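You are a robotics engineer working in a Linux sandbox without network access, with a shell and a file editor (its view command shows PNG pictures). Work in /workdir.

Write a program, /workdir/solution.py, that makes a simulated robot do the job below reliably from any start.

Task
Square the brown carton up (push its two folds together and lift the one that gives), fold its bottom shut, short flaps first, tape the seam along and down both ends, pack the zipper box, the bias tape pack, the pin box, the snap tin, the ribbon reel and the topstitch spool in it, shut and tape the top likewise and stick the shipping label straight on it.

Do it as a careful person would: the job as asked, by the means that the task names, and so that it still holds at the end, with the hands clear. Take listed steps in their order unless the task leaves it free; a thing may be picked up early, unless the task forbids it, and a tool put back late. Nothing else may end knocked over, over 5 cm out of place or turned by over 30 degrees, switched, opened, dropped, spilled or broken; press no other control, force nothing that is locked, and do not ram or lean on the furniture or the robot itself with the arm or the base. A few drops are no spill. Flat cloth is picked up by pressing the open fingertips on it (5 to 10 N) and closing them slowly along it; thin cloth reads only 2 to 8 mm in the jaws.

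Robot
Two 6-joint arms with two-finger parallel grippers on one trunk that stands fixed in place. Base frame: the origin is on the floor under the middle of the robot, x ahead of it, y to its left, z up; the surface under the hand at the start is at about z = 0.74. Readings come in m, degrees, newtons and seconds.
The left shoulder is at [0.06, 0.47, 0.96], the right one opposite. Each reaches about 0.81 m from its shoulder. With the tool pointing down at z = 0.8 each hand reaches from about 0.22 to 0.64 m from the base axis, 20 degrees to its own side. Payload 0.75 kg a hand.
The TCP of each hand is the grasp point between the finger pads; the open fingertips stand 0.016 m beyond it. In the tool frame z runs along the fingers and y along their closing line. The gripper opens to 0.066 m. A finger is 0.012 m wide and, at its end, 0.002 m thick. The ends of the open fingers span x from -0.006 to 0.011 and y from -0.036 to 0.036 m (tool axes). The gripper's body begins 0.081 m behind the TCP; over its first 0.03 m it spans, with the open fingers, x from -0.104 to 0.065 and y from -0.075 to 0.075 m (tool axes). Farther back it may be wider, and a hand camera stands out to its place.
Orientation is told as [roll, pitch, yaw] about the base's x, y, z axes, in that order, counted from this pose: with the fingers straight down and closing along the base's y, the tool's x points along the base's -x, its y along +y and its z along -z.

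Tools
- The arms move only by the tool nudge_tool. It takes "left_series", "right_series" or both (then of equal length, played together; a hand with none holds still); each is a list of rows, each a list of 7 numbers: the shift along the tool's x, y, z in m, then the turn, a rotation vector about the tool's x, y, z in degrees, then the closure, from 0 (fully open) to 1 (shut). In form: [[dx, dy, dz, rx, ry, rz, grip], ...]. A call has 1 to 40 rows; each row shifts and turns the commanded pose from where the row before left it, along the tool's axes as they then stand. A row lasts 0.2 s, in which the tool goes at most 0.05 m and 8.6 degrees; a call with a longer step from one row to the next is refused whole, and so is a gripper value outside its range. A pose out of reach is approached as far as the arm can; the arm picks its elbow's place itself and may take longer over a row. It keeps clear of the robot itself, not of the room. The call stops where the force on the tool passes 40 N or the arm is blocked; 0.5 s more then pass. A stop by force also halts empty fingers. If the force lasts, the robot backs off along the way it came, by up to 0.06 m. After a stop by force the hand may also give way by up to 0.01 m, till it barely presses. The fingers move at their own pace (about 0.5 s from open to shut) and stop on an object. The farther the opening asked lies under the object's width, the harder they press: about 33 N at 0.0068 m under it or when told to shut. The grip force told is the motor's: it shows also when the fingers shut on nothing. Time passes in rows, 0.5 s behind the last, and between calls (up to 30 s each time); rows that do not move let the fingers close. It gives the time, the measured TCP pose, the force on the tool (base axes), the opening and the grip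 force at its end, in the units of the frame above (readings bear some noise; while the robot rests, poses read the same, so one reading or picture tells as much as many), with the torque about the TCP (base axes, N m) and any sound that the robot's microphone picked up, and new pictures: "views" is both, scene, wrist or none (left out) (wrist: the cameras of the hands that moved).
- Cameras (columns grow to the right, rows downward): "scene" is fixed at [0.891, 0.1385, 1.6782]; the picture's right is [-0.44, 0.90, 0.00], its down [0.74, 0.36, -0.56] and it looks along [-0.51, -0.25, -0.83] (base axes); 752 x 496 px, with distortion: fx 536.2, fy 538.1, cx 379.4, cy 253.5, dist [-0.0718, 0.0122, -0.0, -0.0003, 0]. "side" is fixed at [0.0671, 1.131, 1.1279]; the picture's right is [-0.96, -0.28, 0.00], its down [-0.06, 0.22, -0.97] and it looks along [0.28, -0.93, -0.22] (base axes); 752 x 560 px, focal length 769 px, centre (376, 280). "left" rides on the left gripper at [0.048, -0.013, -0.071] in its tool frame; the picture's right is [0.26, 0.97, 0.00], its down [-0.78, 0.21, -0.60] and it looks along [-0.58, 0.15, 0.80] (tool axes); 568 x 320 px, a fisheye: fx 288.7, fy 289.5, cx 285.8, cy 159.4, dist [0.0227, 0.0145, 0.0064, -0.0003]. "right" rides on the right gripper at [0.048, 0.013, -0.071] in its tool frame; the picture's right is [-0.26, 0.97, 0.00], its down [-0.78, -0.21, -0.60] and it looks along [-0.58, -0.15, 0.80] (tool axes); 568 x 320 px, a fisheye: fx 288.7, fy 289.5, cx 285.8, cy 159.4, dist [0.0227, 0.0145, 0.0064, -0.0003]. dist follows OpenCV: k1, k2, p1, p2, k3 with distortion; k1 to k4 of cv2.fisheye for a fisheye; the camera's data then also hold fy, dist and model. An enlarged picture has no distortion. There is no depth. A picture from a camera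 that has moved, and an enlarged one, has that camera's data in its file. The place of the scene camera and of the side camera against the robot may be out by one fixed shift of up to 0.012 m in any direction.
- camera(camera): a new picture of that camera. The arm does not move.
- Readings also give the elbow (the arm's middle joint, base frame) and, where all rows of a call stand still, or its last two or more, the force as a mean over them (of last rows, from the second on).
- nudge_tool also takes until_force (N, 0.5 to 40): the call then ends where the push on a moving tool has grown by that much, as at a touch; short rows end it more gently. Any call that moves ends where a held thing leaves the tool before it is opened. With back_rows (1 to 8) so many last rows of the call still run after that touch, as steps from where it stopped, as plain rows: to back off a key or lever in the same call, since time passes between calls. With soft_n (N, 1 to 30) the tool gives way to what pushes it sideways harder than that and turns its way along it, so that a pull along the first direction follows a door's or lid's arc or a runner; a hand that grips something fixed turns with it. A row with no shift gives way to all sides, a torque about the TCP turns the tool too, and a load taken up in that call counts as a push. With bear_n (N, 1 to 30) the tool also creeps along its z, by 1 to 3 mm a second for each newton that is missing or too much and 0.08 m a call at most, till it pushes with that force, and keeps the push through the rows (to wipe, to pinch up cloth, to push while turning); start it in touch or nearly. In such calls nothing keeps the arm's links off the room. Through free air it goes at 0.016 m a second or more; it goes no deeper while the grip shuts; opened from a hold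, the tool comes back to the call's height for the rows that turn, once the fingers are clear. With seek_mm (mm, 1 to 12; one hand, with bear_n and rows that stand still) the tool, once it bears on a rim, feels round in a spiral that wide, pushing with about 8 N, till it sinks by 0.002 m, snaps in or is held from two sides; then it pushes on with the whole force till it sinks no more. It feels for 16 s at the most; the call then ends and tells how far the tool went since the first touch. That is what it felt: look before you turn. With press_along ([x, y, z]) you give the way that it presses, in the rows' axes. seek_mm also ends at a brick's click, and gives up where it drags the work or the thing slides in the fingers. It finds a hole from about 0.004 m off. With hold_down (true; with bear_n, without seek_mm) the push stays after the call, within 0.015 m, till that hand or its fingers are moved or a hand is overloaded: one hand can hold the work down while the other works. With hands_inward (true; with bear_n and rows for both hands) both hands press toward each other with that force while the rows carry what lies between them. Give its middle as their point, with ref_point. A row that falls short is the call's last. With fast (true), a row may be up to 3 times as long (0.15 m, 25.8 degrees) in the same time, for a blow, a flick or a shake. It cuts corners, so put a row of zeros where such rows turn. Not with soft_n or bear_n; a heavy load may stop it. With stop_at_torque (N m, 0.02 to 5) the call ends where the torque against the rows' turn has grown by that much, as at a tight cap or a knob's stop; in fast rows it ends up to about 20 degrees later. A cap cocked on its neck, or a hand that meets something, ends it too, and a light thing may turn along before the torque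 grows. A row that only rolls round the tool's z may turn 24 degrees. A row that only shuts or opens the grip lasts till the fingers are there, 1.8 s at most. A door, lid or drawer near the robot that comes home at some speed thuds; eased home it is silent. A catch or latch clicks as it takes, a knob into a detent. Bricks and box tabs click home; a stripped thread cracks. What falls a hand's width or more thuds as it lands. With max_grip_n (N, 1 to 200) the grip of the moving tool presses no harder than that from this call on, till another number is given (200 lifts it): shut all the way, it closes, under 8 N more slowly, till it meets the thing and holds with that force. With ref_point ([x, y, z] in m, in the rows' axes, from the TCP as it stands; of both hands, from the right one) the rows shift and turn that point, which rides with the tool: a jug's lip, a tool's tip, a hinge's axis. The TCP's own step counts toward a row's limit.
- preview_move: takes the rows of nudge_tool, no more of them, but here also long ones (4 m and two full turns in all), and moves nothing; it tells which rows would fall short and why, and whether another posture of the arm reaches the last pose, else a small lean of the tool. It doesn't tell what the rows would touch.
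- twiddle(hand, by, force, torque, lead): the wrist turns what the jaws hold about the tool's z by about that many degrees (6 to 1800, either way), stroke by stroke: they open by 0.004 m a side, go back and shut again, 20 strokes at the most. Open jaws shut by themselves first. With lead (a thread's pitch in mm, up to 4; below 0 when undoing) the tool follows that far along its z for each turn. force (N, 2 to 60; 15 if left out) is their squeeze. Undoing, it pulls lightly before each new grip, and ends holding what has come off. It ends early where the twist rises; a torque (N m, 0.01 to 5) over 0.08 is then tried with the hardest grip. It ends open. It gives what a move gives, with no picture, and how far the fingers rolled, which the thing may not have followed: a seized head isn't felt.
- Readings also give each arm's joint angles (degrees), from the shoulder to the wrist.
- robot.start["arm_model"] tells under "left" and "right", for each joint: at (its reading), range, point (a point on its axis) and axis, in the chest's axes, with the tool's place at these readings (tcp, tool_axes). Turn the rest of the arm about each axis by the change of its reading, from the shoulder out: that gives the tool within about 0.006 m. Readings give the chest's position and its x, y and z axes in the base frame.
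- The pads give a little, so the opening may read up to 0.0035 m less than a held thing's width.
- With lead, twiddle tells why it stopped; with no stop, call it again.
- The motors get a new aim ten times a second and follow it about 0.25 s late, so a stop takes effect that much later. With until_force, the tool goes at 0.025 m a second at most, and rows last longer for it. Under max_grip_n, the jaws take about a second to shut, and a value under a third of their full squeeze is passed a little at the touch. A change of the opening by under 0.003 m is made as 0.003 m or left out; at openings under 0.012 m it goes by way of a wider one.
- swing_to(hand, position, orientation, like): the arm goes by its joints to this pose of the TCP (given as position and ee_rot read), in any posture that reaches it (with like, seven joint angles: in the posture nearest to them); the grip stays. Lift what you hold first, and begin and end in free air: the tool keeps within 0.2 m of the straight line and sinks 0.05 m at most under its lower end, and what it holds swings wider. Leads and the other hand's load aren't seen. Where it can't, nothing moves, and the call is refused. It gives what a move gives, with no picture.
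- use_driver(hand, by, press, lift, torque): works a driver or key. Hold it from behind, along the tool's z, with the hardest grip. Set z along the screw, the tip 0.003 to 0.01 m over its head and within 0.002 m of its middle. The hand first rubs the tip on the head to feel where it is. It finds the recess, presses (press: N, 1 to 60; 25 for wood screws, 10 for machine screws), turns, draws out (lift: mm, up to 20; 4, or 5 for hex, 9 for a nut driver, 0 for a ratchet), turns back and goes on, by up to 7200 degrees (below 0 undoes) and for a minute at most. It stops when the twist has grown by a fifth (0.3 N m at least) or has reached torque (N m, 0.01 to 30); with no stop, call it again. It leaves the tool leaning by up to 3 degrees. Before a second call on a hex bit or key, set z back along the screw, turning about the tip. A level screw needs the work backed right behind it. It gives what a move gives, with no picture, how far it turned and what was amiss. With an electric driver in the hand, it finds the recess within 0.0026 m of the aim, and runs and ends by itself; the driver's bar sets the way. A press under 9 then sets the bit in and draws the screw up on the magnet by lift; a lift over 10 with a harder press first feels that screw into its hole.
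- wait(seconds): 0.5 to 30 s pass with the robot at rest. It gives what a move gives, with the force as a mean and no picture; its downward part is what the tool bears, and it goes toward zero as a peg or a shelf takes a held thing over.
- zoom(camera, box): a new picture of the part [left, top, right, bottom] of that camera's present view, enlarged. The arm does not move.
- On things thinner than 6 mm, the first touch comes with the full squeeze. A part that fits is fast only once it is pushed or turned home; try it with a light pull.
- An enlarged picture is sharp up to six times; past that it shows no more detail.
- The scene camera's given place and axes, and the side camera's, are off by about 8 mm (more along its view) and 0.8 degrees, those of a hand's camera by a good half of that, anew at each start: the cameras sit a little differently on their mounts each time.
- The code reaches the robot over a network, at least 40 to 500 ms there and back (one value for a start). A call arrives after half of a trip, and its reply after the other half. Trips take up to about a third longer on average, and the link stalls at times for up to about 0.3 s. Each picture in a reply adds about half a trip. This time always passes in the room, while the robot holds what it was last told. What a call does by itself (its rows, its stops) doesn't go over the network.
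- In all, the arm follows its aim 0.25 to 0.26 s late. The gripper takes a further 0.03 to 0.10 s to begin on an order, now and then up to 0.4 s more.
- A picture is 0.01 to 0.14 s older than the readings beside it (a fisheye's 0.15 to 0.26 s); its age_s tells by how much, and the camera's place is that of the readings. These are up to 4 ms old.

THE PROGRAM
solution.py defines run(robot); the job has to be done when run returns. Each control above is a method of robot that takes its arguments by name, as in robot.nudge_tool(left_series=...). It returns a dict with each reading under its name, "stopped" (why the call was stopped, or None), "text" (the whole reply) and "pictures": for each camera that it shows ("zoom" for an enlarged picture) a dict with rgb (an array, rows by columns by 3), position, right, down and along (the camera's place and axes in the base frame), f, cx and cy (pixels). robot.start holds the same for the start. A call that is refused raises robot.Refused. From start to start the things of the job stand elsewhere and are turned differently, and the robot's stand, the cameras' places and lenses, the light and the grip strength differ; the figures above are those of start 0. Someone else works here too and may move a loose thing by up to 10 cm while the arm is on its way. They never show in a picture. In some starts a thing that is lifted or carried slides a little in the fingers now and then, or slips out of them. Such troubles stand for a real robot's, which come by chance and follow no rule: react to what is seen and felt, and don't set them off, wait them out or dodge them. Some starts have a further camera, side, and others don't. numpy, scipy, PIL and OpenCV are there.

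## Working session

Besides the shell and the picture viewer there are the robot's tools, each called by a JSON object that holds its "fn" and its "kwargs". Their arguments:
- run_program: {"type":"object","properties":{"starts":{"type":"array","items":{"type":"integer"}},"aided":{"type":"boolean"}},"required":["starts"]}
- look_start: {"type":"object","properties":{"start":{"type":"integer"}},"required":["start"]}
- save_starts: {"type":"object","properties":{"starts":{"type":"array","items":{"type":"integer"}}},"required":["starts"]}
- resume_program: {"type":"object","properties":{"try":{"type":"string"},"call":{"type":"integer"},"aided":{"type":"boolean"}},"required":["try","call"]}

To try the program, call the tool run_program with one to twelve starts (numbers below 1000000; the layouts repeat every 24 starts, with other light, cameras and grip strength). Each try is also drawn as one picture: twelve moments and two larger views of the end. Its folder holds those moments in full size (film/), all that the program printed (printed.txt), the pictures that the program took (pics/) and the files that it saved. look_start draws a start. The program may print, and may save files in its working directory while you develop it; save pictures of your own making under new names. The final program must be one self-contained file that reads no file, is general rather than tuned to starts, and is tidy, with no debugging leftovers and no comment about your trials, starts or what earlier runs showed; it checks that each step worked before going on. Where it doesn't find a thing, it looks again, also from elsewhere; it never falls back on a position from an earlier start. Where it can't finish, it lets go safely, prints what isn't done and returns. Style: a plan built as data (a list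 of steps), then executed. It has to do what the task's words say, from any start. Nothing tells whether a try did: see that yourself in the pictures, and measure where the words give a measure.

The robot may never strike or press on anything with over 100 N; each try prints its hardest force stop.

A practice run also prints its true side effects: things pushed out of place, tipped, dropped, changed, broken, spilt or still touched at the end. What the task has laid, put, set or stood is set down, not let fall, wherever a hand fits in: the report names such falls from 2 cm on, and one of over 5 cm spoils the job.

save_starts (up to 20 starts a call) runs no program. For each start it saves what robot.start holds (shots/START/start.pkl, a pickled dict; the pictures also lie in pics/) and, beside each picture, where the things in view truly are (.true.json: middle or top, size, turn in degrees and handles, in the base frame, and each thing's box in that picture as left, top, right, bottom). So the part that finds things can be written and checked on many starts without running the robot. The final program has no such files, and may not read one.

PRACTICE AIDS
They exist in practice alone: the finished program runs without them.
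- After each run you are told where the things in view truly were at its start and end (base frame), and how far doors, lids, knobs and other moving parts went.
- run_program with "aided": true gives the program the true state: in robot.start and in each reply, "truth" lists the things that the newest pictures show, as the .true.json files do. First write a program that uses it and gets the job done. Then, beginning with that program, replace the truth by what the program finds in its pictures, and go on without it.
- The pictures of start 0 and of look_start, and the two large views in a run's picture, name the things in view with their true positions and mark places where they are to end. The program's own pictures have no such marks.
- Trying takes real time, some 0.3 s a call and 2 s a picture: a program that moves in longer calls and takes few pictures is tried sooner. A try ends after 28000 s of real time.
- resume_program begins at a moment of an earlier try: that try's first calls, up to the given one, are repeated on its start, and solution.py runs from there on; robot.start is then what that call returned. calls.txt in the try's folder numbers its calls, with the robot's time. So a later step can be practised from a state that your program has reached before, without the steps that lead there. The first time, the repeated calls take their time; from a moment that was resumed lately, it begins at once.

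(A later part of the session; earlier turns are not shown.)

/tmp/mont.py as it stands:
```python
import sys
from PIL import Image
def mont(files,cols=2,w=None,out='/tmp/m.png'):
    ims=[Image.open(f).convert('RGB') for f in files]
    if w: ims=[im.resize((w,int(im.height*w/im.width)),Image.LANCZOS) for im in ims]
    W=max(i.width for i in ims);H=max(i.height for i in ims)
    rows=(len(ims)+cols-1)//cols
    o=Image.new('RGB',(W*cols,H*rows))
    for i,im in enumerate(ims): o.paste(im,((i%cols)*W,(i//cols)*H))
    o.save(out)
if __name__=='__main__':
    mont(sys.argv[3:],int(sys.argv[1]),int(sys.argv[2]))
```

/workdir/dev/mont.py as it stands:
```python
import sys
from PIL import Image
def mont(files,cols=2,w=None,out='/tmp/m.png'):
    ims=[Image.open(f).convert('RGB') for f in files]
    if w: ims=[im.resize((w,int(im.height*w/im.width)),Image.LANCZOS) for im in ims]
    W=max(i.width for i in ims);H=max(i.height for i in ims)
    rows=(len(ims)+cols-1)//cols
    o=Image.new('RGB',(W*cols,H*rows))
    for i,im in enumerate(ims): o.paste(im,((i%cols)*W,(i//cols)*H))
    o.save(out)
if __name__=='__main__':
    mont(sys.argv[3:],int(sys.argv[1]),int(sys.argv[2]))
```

{"fn": "run_program", "kwargs": {"starts": [8]}}

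```text
start 8: the program ran to its end; ended at 1 s after 4 calls; force stops 0; side effects: none; picture: runs/004_start8/film.png
truly, at the start (base frame, m): brown carton middle [0.427, -0.205, 0.742], turned -90.0 degrees; zipper box middle [0.488, 0.031, 0.754], turned 11.0 degrees; brown carton inside top [0.382, -0.205, 0.828], turned -90.0 degrees; bias tape pack middle [0.518, 0.16, 0.751], turned 178.0 degrees; pin box middle [0.312, 0.01, 0.752], turned -86.0 degrees; snap tin middle [0.427, 0.189, 0.755], turned -156.0 degrees; ribbon reel middle [0.627, -0.094, 0.754], turned 116.0 degrees; topstitch spool middle [0.481, -0.05, 0.768], turned 163.0 degrees; shipping label middle [0.622, 0.06, 0.815], turned -90.0 degrees; brown carton left bottom flap middle [0.337, -0.17, 0.749], turned to 0.0 degrees (shut 90.0, open 0.0); brown carton front bottom flap middle [0.333, -0.205, 0.742], turned to 0.0 degrees (shut 90.0, open 0.0); brown carton left wall middle [0.427, -0.17, 0.749], turned to 2.0 degrees (shut 90.0, open 0.0); brown carton back bottom flap middle [0.333, -0.375, 0.752], turned to 0.0 degrees (shut 90.0, open 0.0); brown carton left top flap middle [0.517, -0.17, 0.749], turned to 0.0 degrees (shut 90.0, open 0.0); brown carton back wall middle [0.427, -0.375, 0.752], turned to 178.0 degrees (shut 90.0, open 0.0); brown carton front top flap middle [0.521, -0.205, 0.742], turned to 0.0 degrees (shut 90.0, open 0.0)
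truly, at the end (base frame, m): brown carton middle [0.427, -0.205, 0.742], turned -90.0 degrees; zipper box middle [0.488, 0.031, 0.754], turned 11.0 degrees; brown carton inside top [0.382, -0.205, 0.828], turned -90.0 degrees; bias tape pack middle [0.518, 0.16, 0.751], turned 178.0 degrees; pin box middle [0.312, 0.01, 0.752], turned -86.0 degrees; snap tin middle [0.427, 0.189, 0.755], turned -156.0 degrees; ribbon reel middle [0.627, -0.094, 0.754], turned 116.0 degrees; topstitch spool middle [0.481, -0.05, 0.768], turned 163.0 degrees; shipping label middle [0.622, 0.06, 0.815], turned -90.0 degrees; brown carton left bottom flap middle [0.337, -0.17, 0.749], turned to 0.0 degrees (shut 90.0, open 0.0); brown carton front bottom flap middle [0.333, -0.205, 0.742], turned to 0.0 degrees (shut 90.0, open 0.0); brown carton left wall middle [0.427, -0.17, 0.749], turned to 2.0 degrees (shut 90.0, open 0.0); brown carton back bottom flap middle [0.333, -0.375, 0.752], turned to 0.0 degrees (shut 90.0, open 0.0); brown carton left top flap middle [0.517, -0.17, 0.749], turned to 0.0 degrees (shut 90.0, open 0.0); brown carton back wall middle [0.427, -0.375, 0.752], turned to 178.0 degrees (shut 90.0, open 0.0); brown carton front top flap middle [0.521, -0.205, 0.742], turned to 0.0 degrees (shut 90.0, open 0.0)
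truly, parts that move: brown carton left bottom flap turns from 90 (shut) to 0 (open) degrees: 0 at the start, 0 to 0 on the way, 0 at the end; brown carton front bottom flap turns from 90 (shut) to 0 (open) degrees: 0 at the start, 0 to 0 on the way, 0 at the end; brown carton left wall turns from 90 (shut) to 0 (open) degrees: 2 at the start, 2 to 2 on the way, 2 at the end; brown carton back bottom flap turns from 90 (shut) to 0 (open) degrees: 0 at the start, 0 to 0 on the way, 0 at the end; brown carton left top flap turns from 90 (shut) to 0 (open) degrees: 0 at the start, 0 to 0 on the way, 0 at the end; brown carton back wall turns from 90 (shut) to 0 (open) degrees: 178 at the start, 178 to 178 on the way, 178 at the end; brown carton front top flap turns from 90 (shut) to 0 (open) degrees: 0 at the start, 0 to 0 on the way, 0 at the end
```

```bash
cd /workdir; python3 dev/mont.py 2 0 runs/004_start8/pics/*zoom*.png; python3 - <<'EOF'
import json
for c in ('scene','left','right','side'):
  for th in json.load(open(f'shots/2/pics/000_{c}.true.json'))['things']:
    if 'feeder' in th['name']: print(th)
EOF
```

```text
{'name': 'label feeder', 'centre': [0.613, 0.105, 0.777], 'size': [0.12, 0.118, 0.075], 'yaw': -90.0, 'tilt': 0, 'foot_top_z': [0.74, 0.815], 'box': [370, 175, 437, 237]}
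{'name': 'label feeder', 'centre': [0.613, 0.105, 0.777], 'size': [0.12, 0.118, 0.075], 'yaw': -90.0, 'tilt': 0, 'foot_top_z': [0.74, 0.815], 'box': [162, 154, 271, 267]}
{'name': 'label feeder', 'centre': [0.613, 0.105, 0.777], 'size': [0.12, 0.118, 0.075], 'yaw': -90.0, 'tilt': 0, 'foot_top_z': [0.74, 0.815], 'box': [396, 164, 432, 230]}
{'name': 'label feeder', 'centre': [0.613, 0.105, 0.777], 'size': [0.12, 0.118, 0.075], 'yaw': -90.0, 'tilt': 0, 'foot_top_z': [0.74, 0.815], 'box': [97, 268, 220, 374]}
```

View /tmp/m.png

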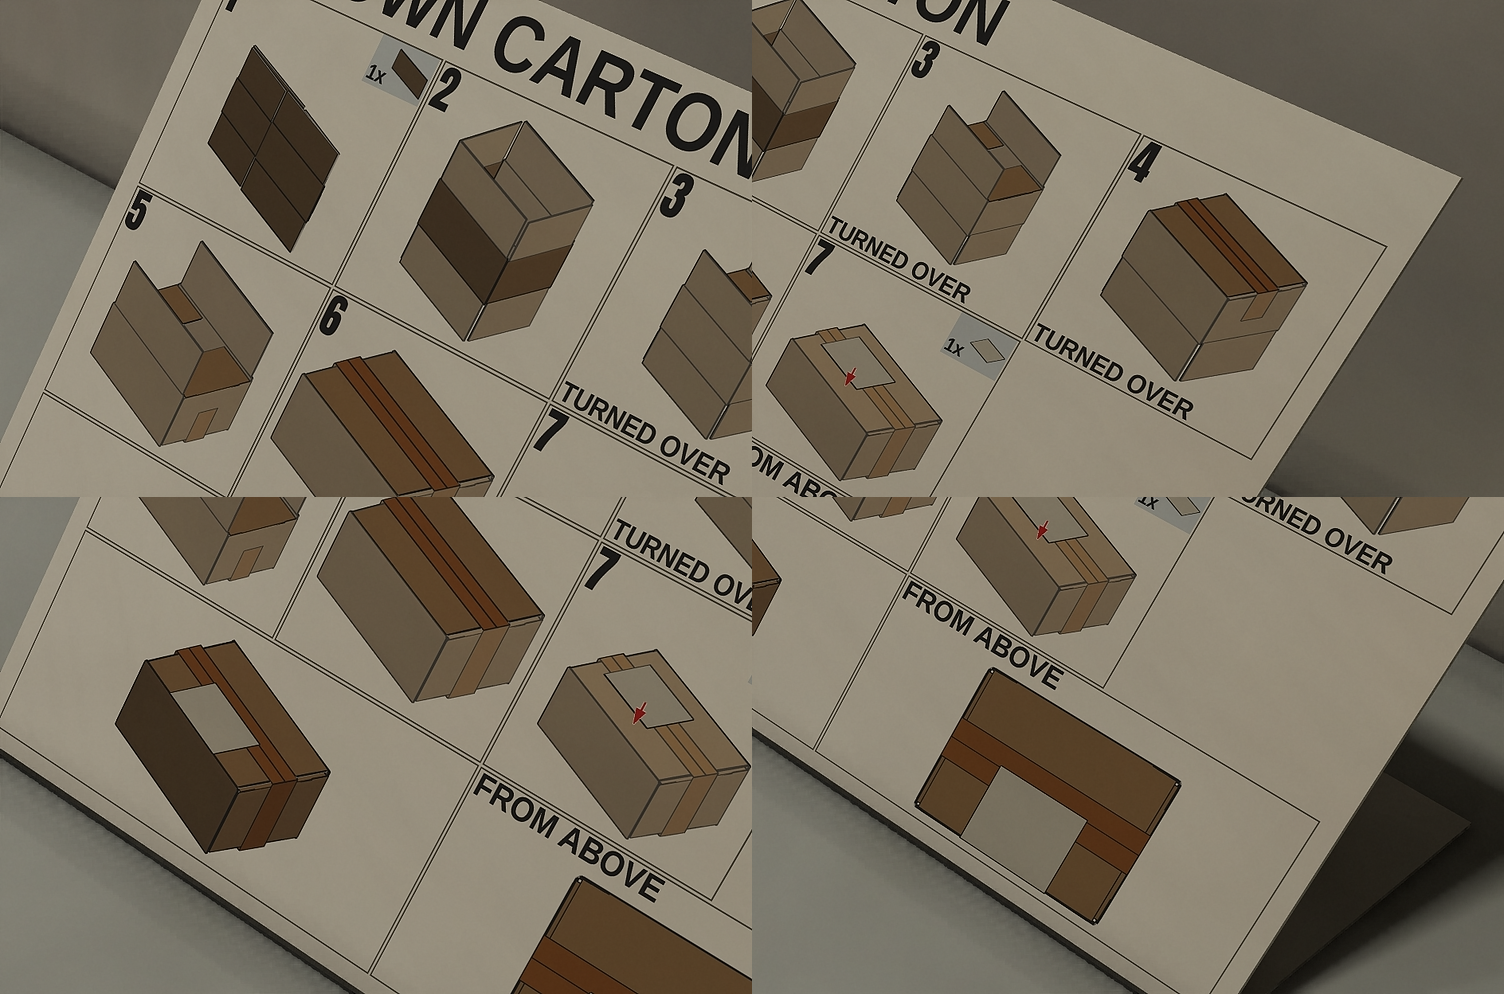

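```bash
cd /workdir; cat > dev/lib.py <<'EOF'
import numpy as np, time, os, pickle
from scipy.spatial.transform import Rotation as Rot
R0=np.diag([-1.,1.,-1.])
def rpy2R(e): return Rot.from_euler('xyz',e,degrees=True).as_matrix()@R0
def R2rpy(R): return Rot.from_matrix(R@R0).as_euler('xyz',degrees=True)
def rv(R): return Rot.from_matrix(R).as_rotvec(degrees=True)
def rot(v): return Rot.from_rotvec(np.array(v,float),degrees=True).as_matrix()
def unit(v): v=np.array(v,float); return v/np.linalg.norm(v)
def frame(z,y=None,x=None):
    z=unit(z)
    if y is not None:
        y=np.array(y,float); y=unit(y-z*(y@z)); return np.c_[np.cross(y,z),y,z]
    x=np.array(x,float); x=unit(x-z*(x@z)); return np.c_[x,np.cross(z,x),z]
class Bot:
    def __init__(s,robot):
        s.r=robot; s.last=robot.start; s.n=0
        s.cmd={h:s.meas(h) for h in ('left','right')}
        s.g={'left':0.,'right':0.}
    def meas(s,h): return np.array(s.last[h+'_position']),rpy2R(s.last[h+'_ee_rot'])
    def rep(s,h,tag=''):
        p,R=s.meas(h); c,C=s.cmd[h]
        print(f"[{s.n}] {tag} {h[0]} t={s.last['t']} p={p.round(3)} err={((p-c)*1000).round(0)} rerr={rv(R@C.T).round(1)} F={s.last[h+'_wrist_force']} w={s.last[h+'_width']} q={np.round(s.last[h+'_joint angles']).astype(int)} {s.last['stopped'] or ''}")
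    def move(s,left=None,right=None,step=.03,turn=7.,views='none',hold=0,**kw):
        W={h:(w if isinstance(w,list) else [w]) for h,w in (('left',left),('right',right)) if w is not None}
        K=max(len(w) for w in W.values()); P={h:[(*s.cmd[h],s.g[h])] for h in W}
        for k in range(K):
            tg={}
            for h,w in W.items():
                a=P[h][-1]; b=list(w[min(k,len(w)-1)])+[None]*3
                tg[h]=tuple(a[i] if b[i] is None else b[i] for i in range(3))
            n=int(max(1,max(np.ceil(max(np.linalg.norm(tg[h][0]-P[h][-1][0])/step,np.linalg.norm(rv(P[h][-1][1].T@tg[h][1]))/turn)-1e-6) for h in W)))
            for h in W:
                a=P[h][-1]; b=tg[h]; w=rv(a[1].T@b[1])
                for i in range(1,n+1): P[h].append((a[0]+(np.array(b[0])-a[0])*i/n,a[1]@rot(w*i/n),b[2]))
        for h in W: P[h]+= [P[h][-1]]*hold
        N=len(P[h])-1
        for i0 in range(0,N,40):
            i1=min(N,i0+40); args={}
            for h in W:
                args[h+'_series']=[[*map(float,a[1].T@(b[0]-a[0])),*map(float,rv(a[1].T@b[1])),float(b[2])] for a,b in zip(P[h][i0:i1],P[h][i0+1:i1+1])]
            s.last=s.r.nudge_tool(views=views if i1==N else 'none',**args,**kw); s.n+=1
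            for h in W: s.cmd[h]=P[h][i1][:2]; s.g[h]=P[h][i1][2]
            if s.last['stopped']:
                print('STOP',s.last['stopped'])
                for h in W: s.cmd[h]=s.meas(h)
                break
        return s.last
    def cam(s,c):
        s.n+=1; return s.r.camera(camera=c)
    def zoom(s,c,b):
        s.n+=1; return s.r.zoom(camera=c,box=[float(v) for v in b])
    def wait(s,t):
        s.n+=1; s.last=s.r.wait(seconds=t); return s.last
EOF
cat > solution.py <<'EOF'
import sys,os,time
def run(robot):
    print(os.getcwd(), os.listdir('.'), os.path.exists('/workdir/dev/lib.py'))
    sys.path.insert(0,'/workdir/dev')
    from lib import Bot,rpy2R,np
    b=Bot(robot); t0=time.time()
    for i in range(2):
        b.move(right=(None,)); b.rep('right')
    print(b.last['text'])
    p,R=b.cmd['right']
    for d in ([.1,0,0],[0,0,0],[0,0,0],[-.1,0,0],[0,0,.1],[0,0,-.1],[0,-.3,0],[0,0,0],[.005,0,0],[.005,0,0],[.005,0,0],[-.005,0,0],[-.005,0,0],[-.005,0,0],[0,0,.005],[0,0,.005],[0,0,.005]):
        p=p+d; b.move(right=(p,R)); b.rep('right',str(d))
    print('real',time.time()-t0)
    r=b.cam('right'); print(r['text'],r.keys())
    print('real',time.time()-t0)
    r=robot.preview_move(right_series=[[-.5,0,0,0,0,0,0]]); print(r)
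EOF
```

```text
(no output)
```

{"fn": "run_program", "kwargs": {"starts": [8]}}

```text
start 8: the program ran to its end; ended at 21 s after 21 calls; force stops 0; side effects: none; picture: runs/005_start8/film.png
truly, at the start (base frame, m): brown carton middle [0.427, -0.205, 0.742], turned -90.0 degrees; zipper box middle [0.488, 0.031, 0.754], turned 11.0 degrees; brown carton inside top [0.382, -0.205, 0.828], turned -90.0 degrees; bias tape pack middle [0.518, 0.16, 0.751], turned 178.0 degrees; pin box middle [0.312, 0.01, 0.752], turned -86.0 degrees; snap tin middle [0.427, 0.189, 0.755], turned -156.0 degrees; ribbon reel middle [0.627, -0.094, 0.754], turned 116.0 degrees; topstitch spool middle [0.481, -0.05, 0.768], turned 163.0 degrees; shipping label middle [0.622, 0.06, 0.815], turned -90.0 degrees; brown carton left bottom flap middle [0.337, -0.17, 0.749], turned to 0.0 degrees (shut 90.0, open 0.0); brown carton front bottom flap middle [0.333, -0.205, 0.742], turned to 0.0 degrees (shut 90.0, open 0.0); brown carton left wall middle [0.427, -0.17, 0.749], turned to 2.0 degrees (shut 90.0, open 0.0); brown carton back bottom flap middle [0.333, -0.375, 0.752], turned to 0.0 degrees (shut 90.0, open 0.0); brown carton left top flap middle [0.517, -0.17, 0.749], turned to 0.0 degrees (shut 90.0, open 0.0); brown carton back wall middle [0.427, -0.375, 0.752], turned to 178.0 degrees (shut 90.0, open 0.0); brown carton front top flap middle [0.521, -0.205, 0.742], turned to 0.0 degrees (shut 90.0, open 0.0)
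truly, at the end (base frame, m): brown carton middle [0.427, -0.205, 0.742], turned -90.0 degrees; zipper box middle [0.488, 0.031, 0.754], turned 11.0 degrees; brown carton inside top [0.382, -0.205, 0.828], turned -90.0 degrees; bias tape pack middle [0.518, 0.16, 0.751], turned 178.0 degrees; pin box middle [0.312, 0.01, 0.752], turned -86.0 degrees; snap tin middle [0.427, 0.189, 0.755], turned -156.0 degrees; ribbon reel middle [0.627, -0.094, 0.754], turned 116.0 degrees; topstitch spool middle [0.481, -0.05, 0.768], turned 163.0 degrees; shipping label middle [0.622, 0.06, 0.815], turned -90.0 degrees; brown carton right bottom flap middle [0.337, -0.41, 0.745], turned to -0.0 degrees (shut 90.0, open 0.0); brown carton right wall middle [0.427, -0.41, 0.745], turned to 2.0 degrees (shut 90.0, open 0.0); red tape gun middle [0.456, -0.646, 0.769], turned 10.0 degrees; brown carton back bottom flap middle [0.333, -0.375, 0.752], turned to 0.0 degrees (shut 90.0, open 0.0); brown carton back wall middle [0.427, -0.375, 0.752], turned to 178.0 degrees (shut 90.0, open 0.0); brown carton right top flap middle [0.517, -0.41, 0.745], turned to -0.0 degrees (shut 90.0, open 0.0); brown carton back top flap middle [0.521, -0.375, 0.752], turned to 0.0 degrees (shut 90.0, open 0.0)
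truly, parts that move: brown carton left bottom flap turns from 90 (shut) to 0 (open) degrees: 0 at the start, 0 to 0 on the way, 0 at the end; brown carton front bottom flap turns from 90 (shut) to 0 (open) degrees: 0 at the start, 0 to 0 on the way, 0 at the end; brown carton left wall turns from 90 (shut) to 0 (open) degrees: 2 at the start, 2 to 2 on the way, 2 at the end; brown carton back bottom flap turns from 90 (shut) to 0 (open) degrees: 0 at the start, 0 to 0 on the way, 0 at the end; brown carton left top flap turns from 90 (shut) to 0 (open) degrees: 0 at the start, 0 to 0 on the way, 0 at the end; brown carton back wall turns from 90 (shut) to 0 (open) degrees: 178 at the start, 178 to 178 on the way, 178 at the end; brown carton front top flap turns from 90 (shut) to 0 (open) degrees: 0 at the start, 0 to 0 on the way, 0 at the end; brown carton back top flap turns from 90 (shut) to 0 (open) degrees: 0 at the start, 0 to 0 on the way, 0 at the end
4, 2.7, 1.5] w=0.0659 q=[40  8  0 82  0 91 40] 
[7] [0, 0, 0.1] r t=8.1 p=[ 0.358 -0.218  1.152] err=[-1. -3.  1.] rerr=[ 0.2 -0.2 -0. ] F=[-2.7, -3.1, -3.4] w=0.0659 q=[ 40  10   0  59   0 111  40] 
[8] [0, 0, -0.1] r t=9.6 p=[ 0.362 -0.214  1.045] err=[ 3.  1. -6.] rerr=[-0.8  1.  -0.1] F=[3.6, 3.4, 1.9] w=0.0659 q=[40  8  0 82  0 91 40] 
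[9] [0, -0.3, 0] r t=12.2 p=[ 0.357 -0.513  1.046] err=[-2.  2. -6.] rerr=[ 1.  1. -0.] F=[-0.4, 0.8, -1.5] w=0.0659 q=[ -8 -10   0 104   0  88  -9] 
[10] [0, 0, 0] r t=13.1 p=[ 0.357 -0.514  1.046] err=[-2.  1. -5.] rerr=[ 1.   0.9 -0.1] F=[-0.6, 0.8, -1.6] w=0.0659 q=[ -9 -10   0 104   0  88  -9] 
[11] [0.005, 0, 0] r t=13.9 p=[ 0.36  -0.515  1.05 ] err=[-4.  0. -2.] rerr=[ 0.9  0.2 -0.1] F=[-3.6, 1.5, -0.9] w=0.0659 q=[ -9 -10   0 103   0  88  -9] 
[12] [0.005, 0, 0] r t=14.8 p=[ 0.364 -0.515  1.05 ] err=[-4. -0. -1.] rerr=[ 0.9  0.1 -0.1] F=[-3.2, 0.3, -1.6] w=0.0659 q=[ -9  -9   0 102   0  88  -9] 
[13] [0.005, 0, 0] r t=15.6 p=[ 0.37  -0.516  1.05 ] err=[-4. -1. -1.] rerr=[ 0.9  0.1 -0.1] F=[-2.8, 0.1, -1.3] w=0.0659 q=[ -9  -8   0 101   0  88  -9] 
[14] [-0.005, 0, 0] r t=16.4 p=[ 0.37  -0.516  1.05 ] err=[ 1. -1. -1.] rerr=[ 0.9  0.1 -0.1] F=[2.3, 0.0, 1.0] w=0.0659 q=[ -9  -8   0 101   0  88  -9] 
[15] [-0.005, 0, 0] r t=17.3 p=[ 0.366 -0.516  1.046] err=[ 2. -0. -5.] rerr=[ 1.   0.9 -0.1] F=[3.0, -0.5, 1.6] w=0.0659 q=[ -9  -8   0 102   0  88  -9] 
[16] [-0.005, 0, 0] r t=18.1 p=[ 0.361 -0.515  1.046] err=[ 2.  0. -6.] rerr=[ 1.   0.9 -0.1] F=[4.0, -0.7, 0.7] w=0.0659 q=[ -9  -9   0 103   0  88  -9] 
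[17] [0, 0, 0.005] r t=19.0 p=[ 0.358 -0.515  1.047] err=[ -1.   0. -10.] rerr=[ 1.1  1.4 -0.1] F=[0.8, -0.6, -1.5] w=0.0659 q=[ -9 -10   0 103   0  88  -9] 
[18] [0, 0, 0.005] r t=19.8 p=[ 0.359 -0.515  1.052] err=[-0.  0. -9.] rerr=[ 1.1  1.3 -0.1] F=[-0.6, -0.1, -1.6] w=0.0659 q=[ -9 -10   0 102   0  89  -9] 
[19] [0, 0, 0.005] r t=20.7 p=[ 0.359 -0.515  1.057] err=[ -0.   0. -10.] rerr=[ 1.1  1.4 -0.1] F=[-0.1, -0.5, -2.1] w=0.0659 q=[ -9 -10   0 101   0  90  -9] 
real 26.034172773361206
taken dict_keys(['stopped', 'text', 'taken', 'pictures'])
real 27.201281785964966
{'stopped': None, 'text': 'right hand would fall short: row 1 (row 1: the arm is stretched; short by 0.279 m and 0.0 degrees; no clear posture reaches the last pose from here)', 'right hand would fall short': 'row 1 (row 1: the arm is stretched; short by 0.279 m and 0.0 degrees; no clear posture reaches the last pose from here)', 'pictures': {}}
```

```bash
cd /workdir; head -c 2600 runs/005_start8/printed.txt; ls runs/005_start8 runs/005_start8/pics; cat runs/005_start8/pics/020_right.json
```

```text
/workdir/runs/005_start8 ['.link', 'solution.py', 'printed.txt', 'pics'] True
[1]  r t=1.1 p=[ 0.359 -0.215  1.052] err=[0. 0. 0.] rerr=[0. 0. 0.] F=[-0.4, -0.8, -0.3] w=0.0659 q=[40  7  0 83  0 91 40] 
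[2]  r t=2.0 p=[ 0.359 -0.215  1.052] err=[0. 0. 0.] rerr=[0. 0. 0.] F=[-0.3, -0.2, -0.2] w=0.0659 q=[40  7  0 83  0 91 40] 
t: 2.0
left_position: [0.2773, 0.0852, 1.0551]
left_ee_rot: [0.7, 0.4, 0.0]
left_wrist_force: [-1.3, 1.6, -1.3]
left_mean force: [-0.97, 2.07, -1.58]
left_wrist_torque: [-0.07, -0.08, 0.0]
left_width: 0.0659
left_gripper_force: 0.0
left_joint angles: [60.5, 17.3, 0.0, 67.7, 0.0, 95.9, 60.5]
left_elbow: [0.1319, 0.3429, 1.2289]
right_position: [0.3589, -0.2152, 1.0516]
right_ee_rot: [-0.5, 0.5, 0.1]
right_wrist_force: [-0.3, -0.2, -0.2]
right_mean force: [-0.83, -0.13, -0.5]
right_wrist_torque: [0.0, -0.03, -0.02]
right_width: 0.0659
right_gripper_force: 0.1
right_joint angles: [40.5, 6.9, 0.0, 82.9, 0.0, 90.9, 40.4]
right_elbow: [0.1318, -0.4079, 1.2509]
right joints allow a turn about the tool's z of: [130.0, -210.0]
chest position: [0.0, 0.0001, 0.9599]
chest axes: [[1.0, 0.0, 0.0], [0.0, 1.0, 0.0], [0.0, 0.0, 1.0]]
[3] [0.1, 0, 0] r t=3.5 p=[ 0.456 -0.215  1.054] err=[-3.  0.  2.] rerr=[ 0.2  0.  -0.1] F=[-4.6, -3.4, -3.4] w=0.0659 q=[33 24  0 58  0 99 33] 
[4] [0, 0, 0] r t=4.3 p=[ 0.457 -0.215  1.054] err=[-2.  0.  2.] rerr=[ 0.2 -0.1 -0.1] F=[-5.6, -3.2, -3.0] w=0.0659 q=[33 24  0 57  0 99 33] 
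[5] [0, 0, 0] r t=5.2 p=[ 0.457 -0.215  1.054] err=[-2.  0.  3.] rerr=[ 0.2 -0.1 -0.1] F=[-4.4, -2.9, -2.6] w=0.0659 q=[33 24  0 57  0 99 33] 
[6] [-0.1, 0, 0] r t=6.6 p=[ 0.364 -0.214  1.045] err=[ 5.  1. -6.] rerr=[-0.7  0.9  0. ] F=[3.4, 2.7, 1.5] w=0.0659 q=[40  8  0 82  0 91 40] 
[7] [0, 0, 0.1] r t=8.1 p=[ 0.358 -0.218  1.152] err=[-1. -3.  1.] rerr=[ 0.2 -0.2 -0. ] F=[-2.7, -3.1, -3.4] w=0.0659 q=[ 40  10   0  59   0 111  40] 
[8] [0, 0, -0.1] r t=9.6 p=[ 0.362 -0.214  1.045] err=[ 3.  1. -6.] rerr=[-0.8  1.  -0.1] F=[3.6, 3.4, 1.9] w=0.0659 q=[40  8  0 82  0 91 40] 
[9] [0, -0.3, 0] r t=12.2 p=[ 0.357 -0.513  1.046] err=[-2.  2. -6.] rerr=[ 1.  1. -0.] F=[-0.4, 0.8, -1.5] w=0.0659 q=[ -8 -10   0 104   0  88  -9] 
[10] [0, 0, 0] r t=13.1 p=[ 0.357 -0.514  1.046] err=[-2.  1. -5.] rerr=[ 1.   0.9 -0.1] F=[-0.6, 0.8, -1.6] w=0.0659 q=[ -9 -10   0 104   0  88  -9] 
[11] [0.005, 0, 0] r t=13.9 p=[ 0.36  -0.515  1.05 ] err=[-4.  0. -2.] rerr=[ 0.9  0.2 -0.1] F=[-3.6, 1.5, -0.9] w=0.0659 q=[ -9 -10   0 103   0  88  -9] 
[12] [0.005, 0, 0] r t=14.8 p=[ 0.364 -0.515  1.05 ] err=[-4. -0. -1.] rerr=[ 0.9  0.1 -0.1] F=[-3.2, 0.3, -1.6] w=0.runs/005_start8:
calls.txt
film
film.png
pics
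printed.txt
solution.py

runs/005_start8/pics:
000_left.json
000_left.png
000_right.json
000_right.png
000_scene.json
000_scene.png
000_side.json
000_side.png
023_right.json
023_right.pngcat: runs/005_start8/pics/020_right.json: No such file or directory
```

View /workdir/runs/005_start8/film.png

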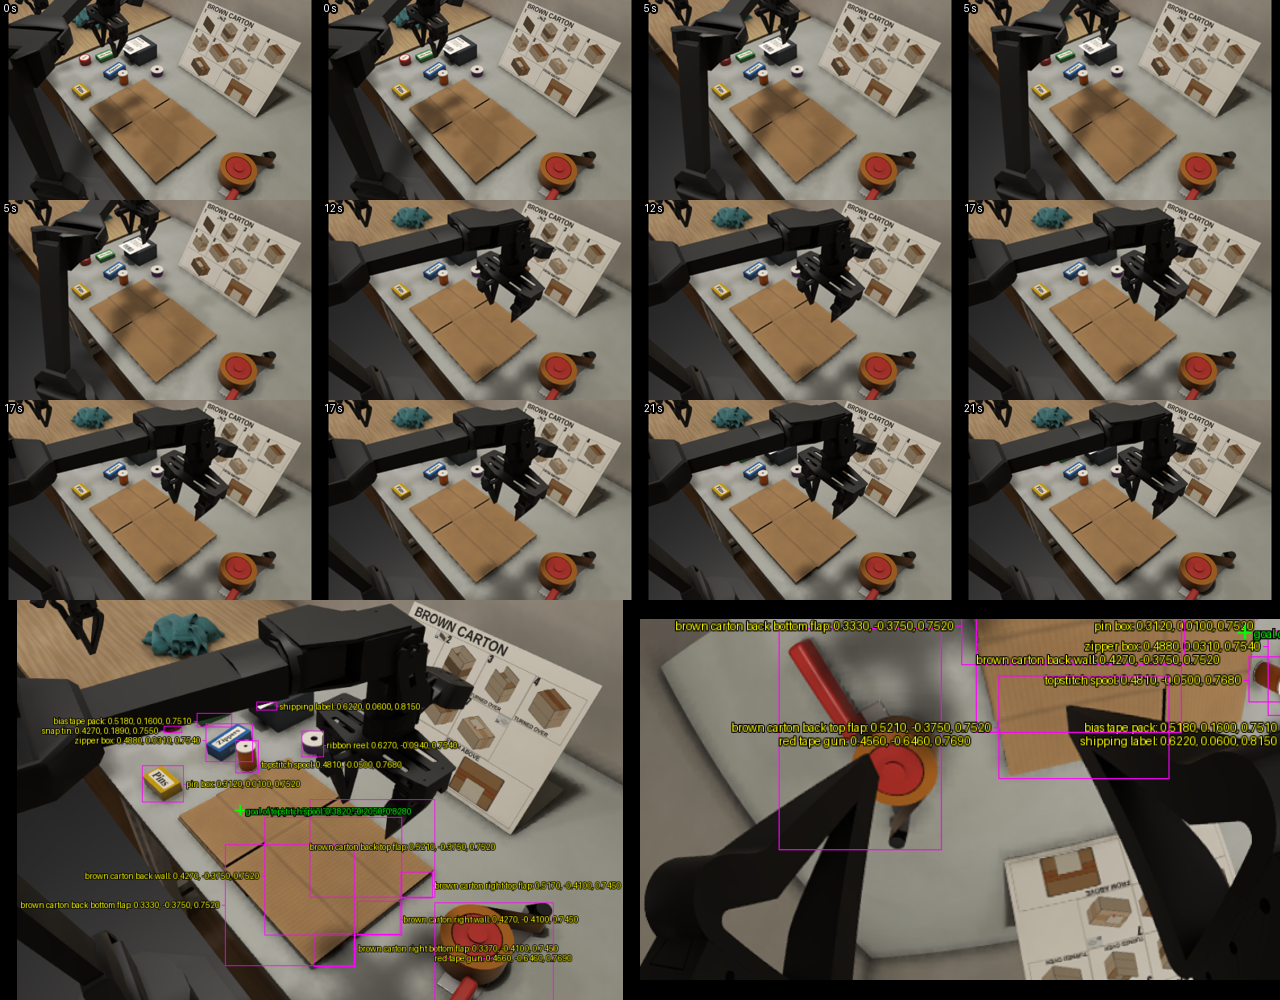

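```bash
cd /workdir; python3 dev/mont.py 3 564 $(for i in $(seq 12 23); do echo shots/$i/pics/000_scene.png; done); python3 - <<'EOF'
import json,pickle,numpy as np
N=('zipper box','bias tape pack','pin box','snap tin','ribbon reel','topstitch spool')
for i in range(24):
    t={}
    for c in ('scene','left','right','side'):
        for th in json.load(open(f'shots/{i}/pics/000_{c}.true.json'))['things']: t[th['name']]=th
    print(i,' '.join('%3d,%4d'%(t[n]['centre'][0]*1000,t[n]['centre'][1]*1000) if n in t else '   -    ' for n in N), set(tuple(t[n]['size']) for n in N if n in t) if i in (0,9) else '')
EOF
```

```text
0 320, 252 349,  28 407, 156 445,  71 293, 120 522, 187 {(0.054, 0.054, 0.03), (0.095, 0.044, 0.028), (0.072, 0.046, 0.024), (0.054, 0.051, 0.028), (0.08, 0.05, 0.022), (0.04, 0.038, 0.056)}
1 391, 118 545, 119 304,  55 440, 295 361, 250 571, 226 
2 330, 227 377,  45 291,  13 521, 231 480,  65 438, 164 
3 313, 354 575, 293 473, 267 348, 253 360, 104 614,  97 
4 312, 185 397,  15 443, 125 299,  90 548, -13 513, 201 
5 312, 225 397, 115 295,  84 525, 284 517,  50 584,  52 
6 307, 157 447,  -3 341, -79 611, 186 588, -80 364,  25 
7 344, 301 435,  75 328,  64 328, 210 535,  82 458, 228 
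8 488,  31 518, 160 312,  10 427, 189 627, -94 481, -50 
9 346, 177 425,  -2 300, -43 660,-155 312,  75 507, 176 {(0.054, 0.054, 0.03), (0.095, 0.044, 0.028), (0.072, 0.046, 0.024), (0.054, 0.051, 0.028), (0.08, 0.05, 0.022), (0.04, 0.038, 0.056)}
10 376, 212 415,  60 529, 152 315,  65 582, -68 376, 310 
11 313, 232 399, 137 302, 117 505, 297 536, 144 413, 273 
12 394, 250 460,  74 345,  60 623, -60 496, 216 294, 149 
13 320, 267 525,  79 312,  96 418, 177 597, 264 498, 281 
14 341, 301 544, 174 319, 152 461, 311 681, 133 577, 293 
15 335, 233 402,  61 502, 121 313,  24 504,  30 505, 210 
16 305, 235 389, 175 490, 212 406, 286 502,  46 629,  62 
17 338, 316 545, 110 570, 186 427, 331 498, 321 575, 272 
18 421, 310 307, 311 297, 142 405, 148 505,  58 537, 184 
19 305, 404 434, 209 321, 181 305, 307 657, 342 431, 350 
20 307, 260 627, 292 388,  79 298,  80 414, 239 510,  91 
21 325, 337 455, 203 362, 160 448, 365 657, 104 587, 327 
22 339, 335 434, 335 526, 256 529, 345 318, 205 429, 147 
23 337, 163 474, 132 558, 334 445, 342 467, 267 377, 316 
```

View /tmp/m.png

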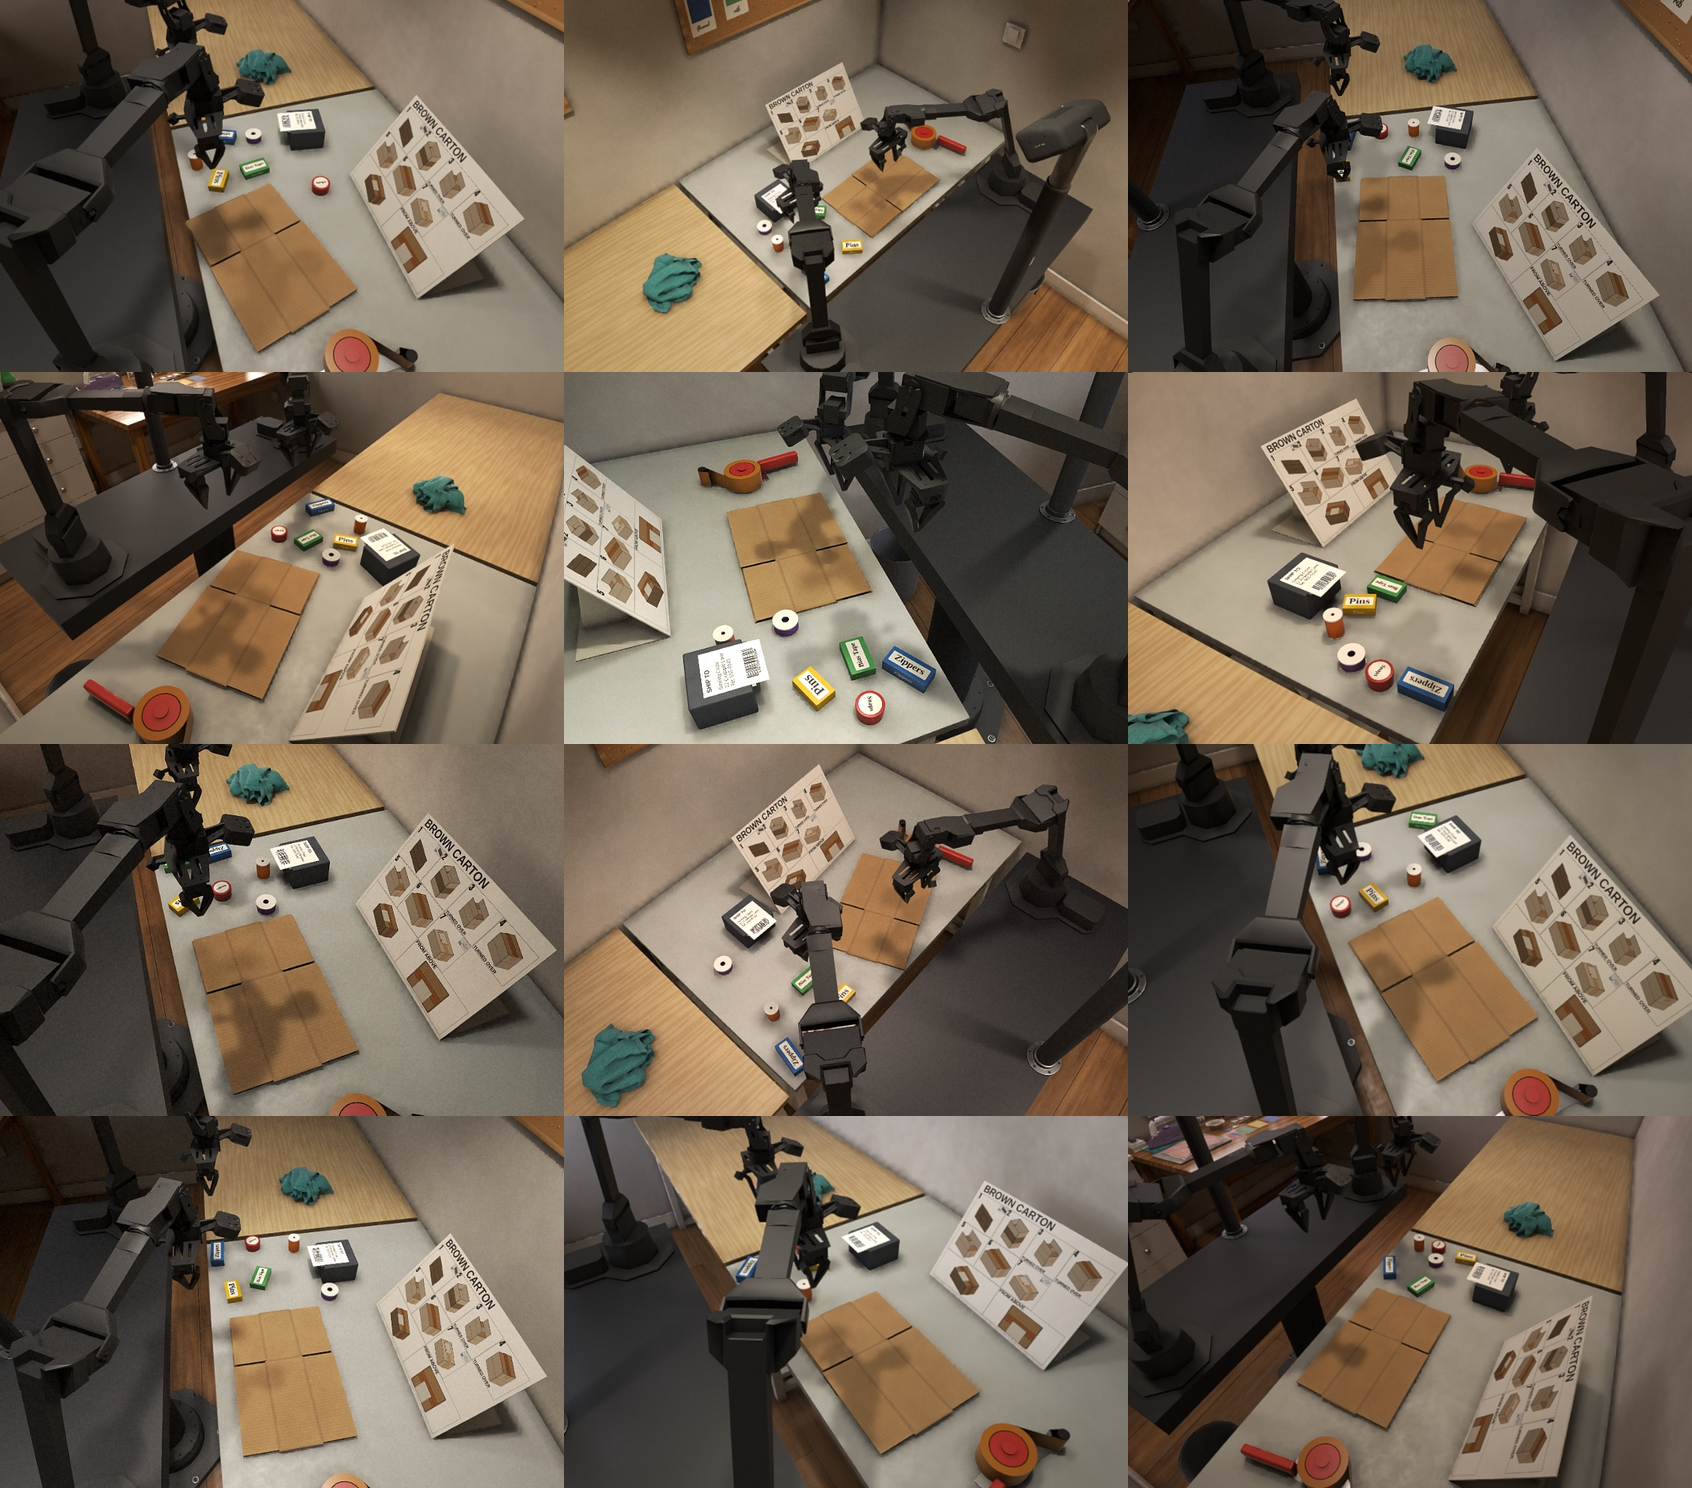

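```bash
cd /workdir; cat >> dev/lib.py <<'EOF'
SH={'left':np.array([.06,.47,.96]),'right':np.array([.06,-.47,.96])}
def ik(h,p,R,flip=False):
    """readings (waist, shoulder, elbow, roll, pitch, wrist) or None"""
    w=np.array(p)-.2*R[:,2]-SH[h]; az=np.arctan2(w[1],w[0]); r=np.hypot(w[0],w[1]); d=np.hypot(r,w[2])
    a,b=.3059,.3
    if d>a+b-1e-4: return None
    el=np.arccos((d*d-a*a-b*b)/(2*a*b)); up=np.arctan2(r,w[2])-np.arctan2(b*np.sin(el),a+b*np.cos(el))
    F=rot([0,0,np.degrees(az)])@rot([0,np.degrees(up+el),0])
    M=F.T@R
    q5=np.arccos(np.clip(M[2,2],-1,1)); q4=np.arctan2(M[1,2],M[0,2]); q6=np.arctan2(M[2,1],-M[2,0])
    if flip: q5=-q5; q4=q4-np.pi*np.sign(q4); q6=q6-np.pi*np.sign(q6)
    s=1 if h=='right' else -1
    return np.degrees([s*az,up-.1974,el+.1974,s*q4,q5,s*q6])
def okq(q): return q is not None and -104<q[1]<69 and q[2]<178 and abs(q[3])<174 and -105<q[4]<125 and abs(q[5])<174
def truth(r): return {t['name']:t for t in r.get('truth',[])}
def project(pic,P):
    P=np.atleast_2d(P)-np.array(pic['position']); x=P@np.array(pic['right']); y=P@np.array(pic['down']); z=P@np.array(pic['along'])
    m=pic.get('model'); d=pic.get('dist')
    if m=='fisheye':
        r=np.hypot(x,y)+1e-12; t=np.arctan2(r,z); k=t*(1+d[0]*t**2+d[1]*t**4+d[2]*t**6+d[3]*t**8)/r; x,y=x*k,y*k
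    else:
        x,y=x/z,y/z
        if m: r2=x*x+y*y; k=1+d[0]*r2+d[1]*r2*r2; x,y=x*k,y*k
    return np.c_[pic['f']*x+pic['cx'],pic.get('fy',pic['f'])*y+pic['cy']]
def snap(b,P,size=.25,cam='scene'):
    pic=b.scene if cam=='scene' else b.side
    u,v=project(pic,P)[0]; s=size*pic['f']/np.linalg.norm(np.array(P)-pic['position']); H,W=pic['rgb'].shape[:2]
    return b.zoom(cam,[max(0,u-s),max(0,v-s*.66),min(W,u+s),min(H,v+s*.66)])
def angles(r):
    T=truth(r); out=[]
    for n,t in T.items():
        if 'now' in t: out.append(n.replace('brown carton ','').replace(' flap','').replace('bottom','B').replace('top','T')+'=%d'%t['now'])
    c=T.get('brown carton'); g=T.get('red tape gun')
    print('    truth:',c and (c['centre'],c['yaw'],c['tilt']),' '.join(out), g and ('gun',g['centre'],g['yaw'],g['tilt']))
def begin(robot,name=None):
    b=Bot(robot)
    if name:
        d=pickle.load(open(f'/workdir/dev/st/{name}.pkl','rb')); b.__dict__.update(d)
    else:
        b.scene=robot.start['pictures']['scene']; b.side=robot.start['pictures'].get('side')
    return b
def save(b,name):
    os.makedirs('/workdir/dev/st',exist_ok=True)
    pickle.dump({k:v for k,v in b.__dict__.items() if k not in('r','last')},open(f'/workdir/dev/st/{name}.pkl','wb')); print('SAVED',name,'at call',b.n)
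EOF
cat > solution.py <<'EOF'
import sys
sys.path.insert(0,'/workdir/dev')
from lib import *
def run(robot):
    b=begin(robot)
    print(ik('right',*b.meas('right')),b.last['right_joint angles'],ik('left',*b.meas('left')),b.last['left_joint angles'])
    r=b.move(right=([.42,-.60,.98],rpy2R([0,0,0])),views='wrist',step=.045); b.rep('right')
    g=truth(r)['red tape gun']; print(g); c=np.array(g['centre'])
    snap(b,c,.17)
    r=b.move(right=(c+[-.05,0.0,.10],rpy2R([0,20,0])),views='wrist',step=.045); b.rep('right')
    r=b.move(right=(c+[.08,0.0,.08],rpy2R([0,20,0])),views='wrist',step=.045); b.rep('right')
    r=b.move(right=(c+[.09,0.09,.08],rpy2R([0,0,-90])),views='wrist',step=.045); b.rep('right')
    r=b.move(right=(c+[.09,-0.09,.08],rpy2R([0,0,80])),views='wrist',step=.045); b.rep('right')
    snap(b,b.meas('right')[0]+[0,0,.06],.2)
EOF
```

```text
(no output)
```

{"fn": "run_program", "kwargs": {"starts": [7], "aided": true}}

```text
start 7: the program ran to its end; ended at 15 s after 7 calls; force stops 0; side effects: none; picture: runs/006_start7/film.png
truly, at the start (base frame, m): brown carton middle [0.478, -0.144, 0.742], turned -93.0 degrees; zipper box middle [0.344, 0.301, 0.754], turned 162.0 degrees; brown carton inside top [0.433, -0.142, 0.828], turned -93.0 degrees; bias tape pack middle [0.435, 0.075, 0.751], turned -74.0 degrees; pin box middle [0.328, 0.064, 0.752], turned 49.0 degrees; snap tin middle [0.328, 0.21, 0.755], turned 57.0 degrees; ribbon reel middle [0.535, 0.082, 0.754], turned 24.0 degrees; topstitch spool middle [0.458, 0.228, 0.768], turned 10.0 degrees; shipping label middle [0.642, 0.142, 0.815], turned -66.0 degrees; brown carton left bottom flap middle [0.389, -0.105, 0.749], turned to 0.0 degrees (shut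 90.0, open 0.0); brown carton front bottom flap middle [0.384, -0.14, 0.742], turned to 0.0 degrees (shut 90.0, open 0.0); brown carton left wall middle [0.479, -0.109, 0.749], turned to 2.0 degrees (shut 90.0, open 0.0); brown carton back bottom flap middle [0.376, -0.309, 0.752], turned to 0.0 degrees (shut 90.0, open 0.0); brown carton back wall middle [0.469, -0.314, 0.752], turned to 178.0 degrees (shut 90.0, open 0.0); brown carton left top flap middle [0.569, -0.113, 0.749], turned to 0.0 degrees (shut 90.0, open 0.0); brown carton front top flap middle [0.571, -0.149, 0.742], turned to 0.0 degrees (shut 90.0, open 0.0)
truly, at the end (base frame, m): brown carton middle [0.478, -0.144, 0.742], turned -93.0 degrees; zipper box middle [0.344, 0.301, 0.754], turned 162.0 degrees; brown carton inside top [0.433, -0.142, 0.828], turned -93.0 degrees; bias tape pack middle [0.435, 0.075, 0.751], turned -74.0 degrees; pin box middle [0.328, 0.064, 0.752], turned 49.0 degrees; snap tin middle [0.328, 0.21, 0.755], turned 57.0 degrees; ribbon reel middle [0.535, 0.082, 0.754], turned 24.0 degrees; topstitch spool middle [0.458, 0.228, 0.768], turned 10.0 degrees; shipping label middle [0.642, 0.142, 0.815], turned -66.0 degrees; red tape gun middle [0.456, -0.546, 0.769], turned 10.0 degrees; brown carton right top flap middle [0.558, -0.353, 0.745], turned to -0.0 degrees (shut 90.0, open 0.0); brown carton back top flap middle [0.563, -0.318, 0.752], turned to 0.0 degrees (shut 90.0, open 0.0); brown carton back wall middle [0.469, -0.314, 0.752], turned to 178.0 degrees (shut 90.0, open 0.0); brown carton right bottom flap middle [0.378, -0.344, 0.745], turned to -0.0 degrees (shut 90.0, open 0.0); brown carton back bottom flap middle [0.376, -0.309, 0.752], turned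 to 0.0 degrees (shut 90.0, open 0.0); brown carton left bottom flap middle [0.389, -0.105, 0.749], turned to 0.0 degrees (shut 90.0, open 0.0)
truly, parts that move: brown carton left bottom flap turns from 90 (shut) to 0 (open) degrees: 0 at the start, 0 to 0 on the way, 0 at the end; brown carton front bottom flap turns from 90 (shut) to 0 (open) degrees: 0 at the start, 0 to 0 on the way, 0 at the end; brown carton left wall turns from 90 (shut) to 0 (open) degrees: 2 at the start, 2 to 2 on the way, 2 at the end; brown carton back bottom flap turns from 90 (shut) to 0 (open) degrees: 0 at the start, 0 to 0 on the way, 0 at the end; brown carton back wall turns from 90 (shut) to 0 (open) degrees: 178 at the start, 178 to 178 on the way, 178 at the end; brown carton left top flap turns from 90 (shut) to 0 (open) degrees: 0 at the start, 0 to 0 on the way, 0 at the end; brown carton front top flap turns from 90 (shut) to 0 (open) degrees: 0 at the start, 0 to 0 on the way, 0 at the end; brown carton right wall turns from 90 (shut) to 0 (open) degrees: 2 at the start, 2 to 2 on the way, 2 at the end
[5.98703541e+01 1.17441987e+01 7.30317269e+01 4.37444694e-02
 9.59438651e+01 5.97725163e+01] [59.9, 11.8, 0.0, 73.0, 0.1, 95.9, 59.8] [5.96388929e+01 9.17646387e+00 7.16106061e+01 4.12190862e-02
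 9.99328899e+01 5.95436534e+01] [59.6, 9.2, 0.0, 71.7, 0.1, 99.8, 59.5]
[1]  r t=3.0 p=[ 0.414 -0.595  0.972] err=[-6.  5. -7.] rerr=[ 1.3  0.6 -0.1] F=[-3.1, 1.4, -0.7] w=0.0659 q=[-20   6   0 100   1  76 -20] 
{'name': 'red tape gun', 'centre': [0.456, -0.546, 0.769], 'size': [0.307, 0.125, 0.058], 'yaw': 10.0, 'tilt': 0, 'foot_top_z': [0.74, 0.798], 'handles': [[0.367, -0.579, 0.769]]}
[3]  r t=4.3 p=[ 0.407 -0.544  0.868] err=[ 1.  2. -1.] rerr=[ 1.  -1.1 -0.3] F=[1.5, 0.4, 0.6] w=0.0659 q=[-11  22   0 101  -2  76 -10] 
[4]  r t=5.5 p=[ 0.532 -0.542  0.848] err=[-4.  4. -1.] rerr=[ 1.   0.1 -0.3] F=[-6.2, -0.1, 0.0] w=0.0659 q=[-8 47  0 60 -2 93 -8] 
[5]  r t=9.1 p=[ 0.541 -0.453  0.832] err=[ -5.   3. -17.] rerr=[1. 2. 0.] F=[5.2, -0.2, -1.1] w=0.0659 q=[ 2 35  0 82  1 64 91] 
[6]  r t=14.8 p=[ 0.542 -0.631  0.842] err=[-4.  5. -6.] rerr=[ 1.3  0.3 -0.3] F=[-5.9, 2.0, 0.6] w=0.0659 q=[-19  39   0  74   1  68 -99]
```

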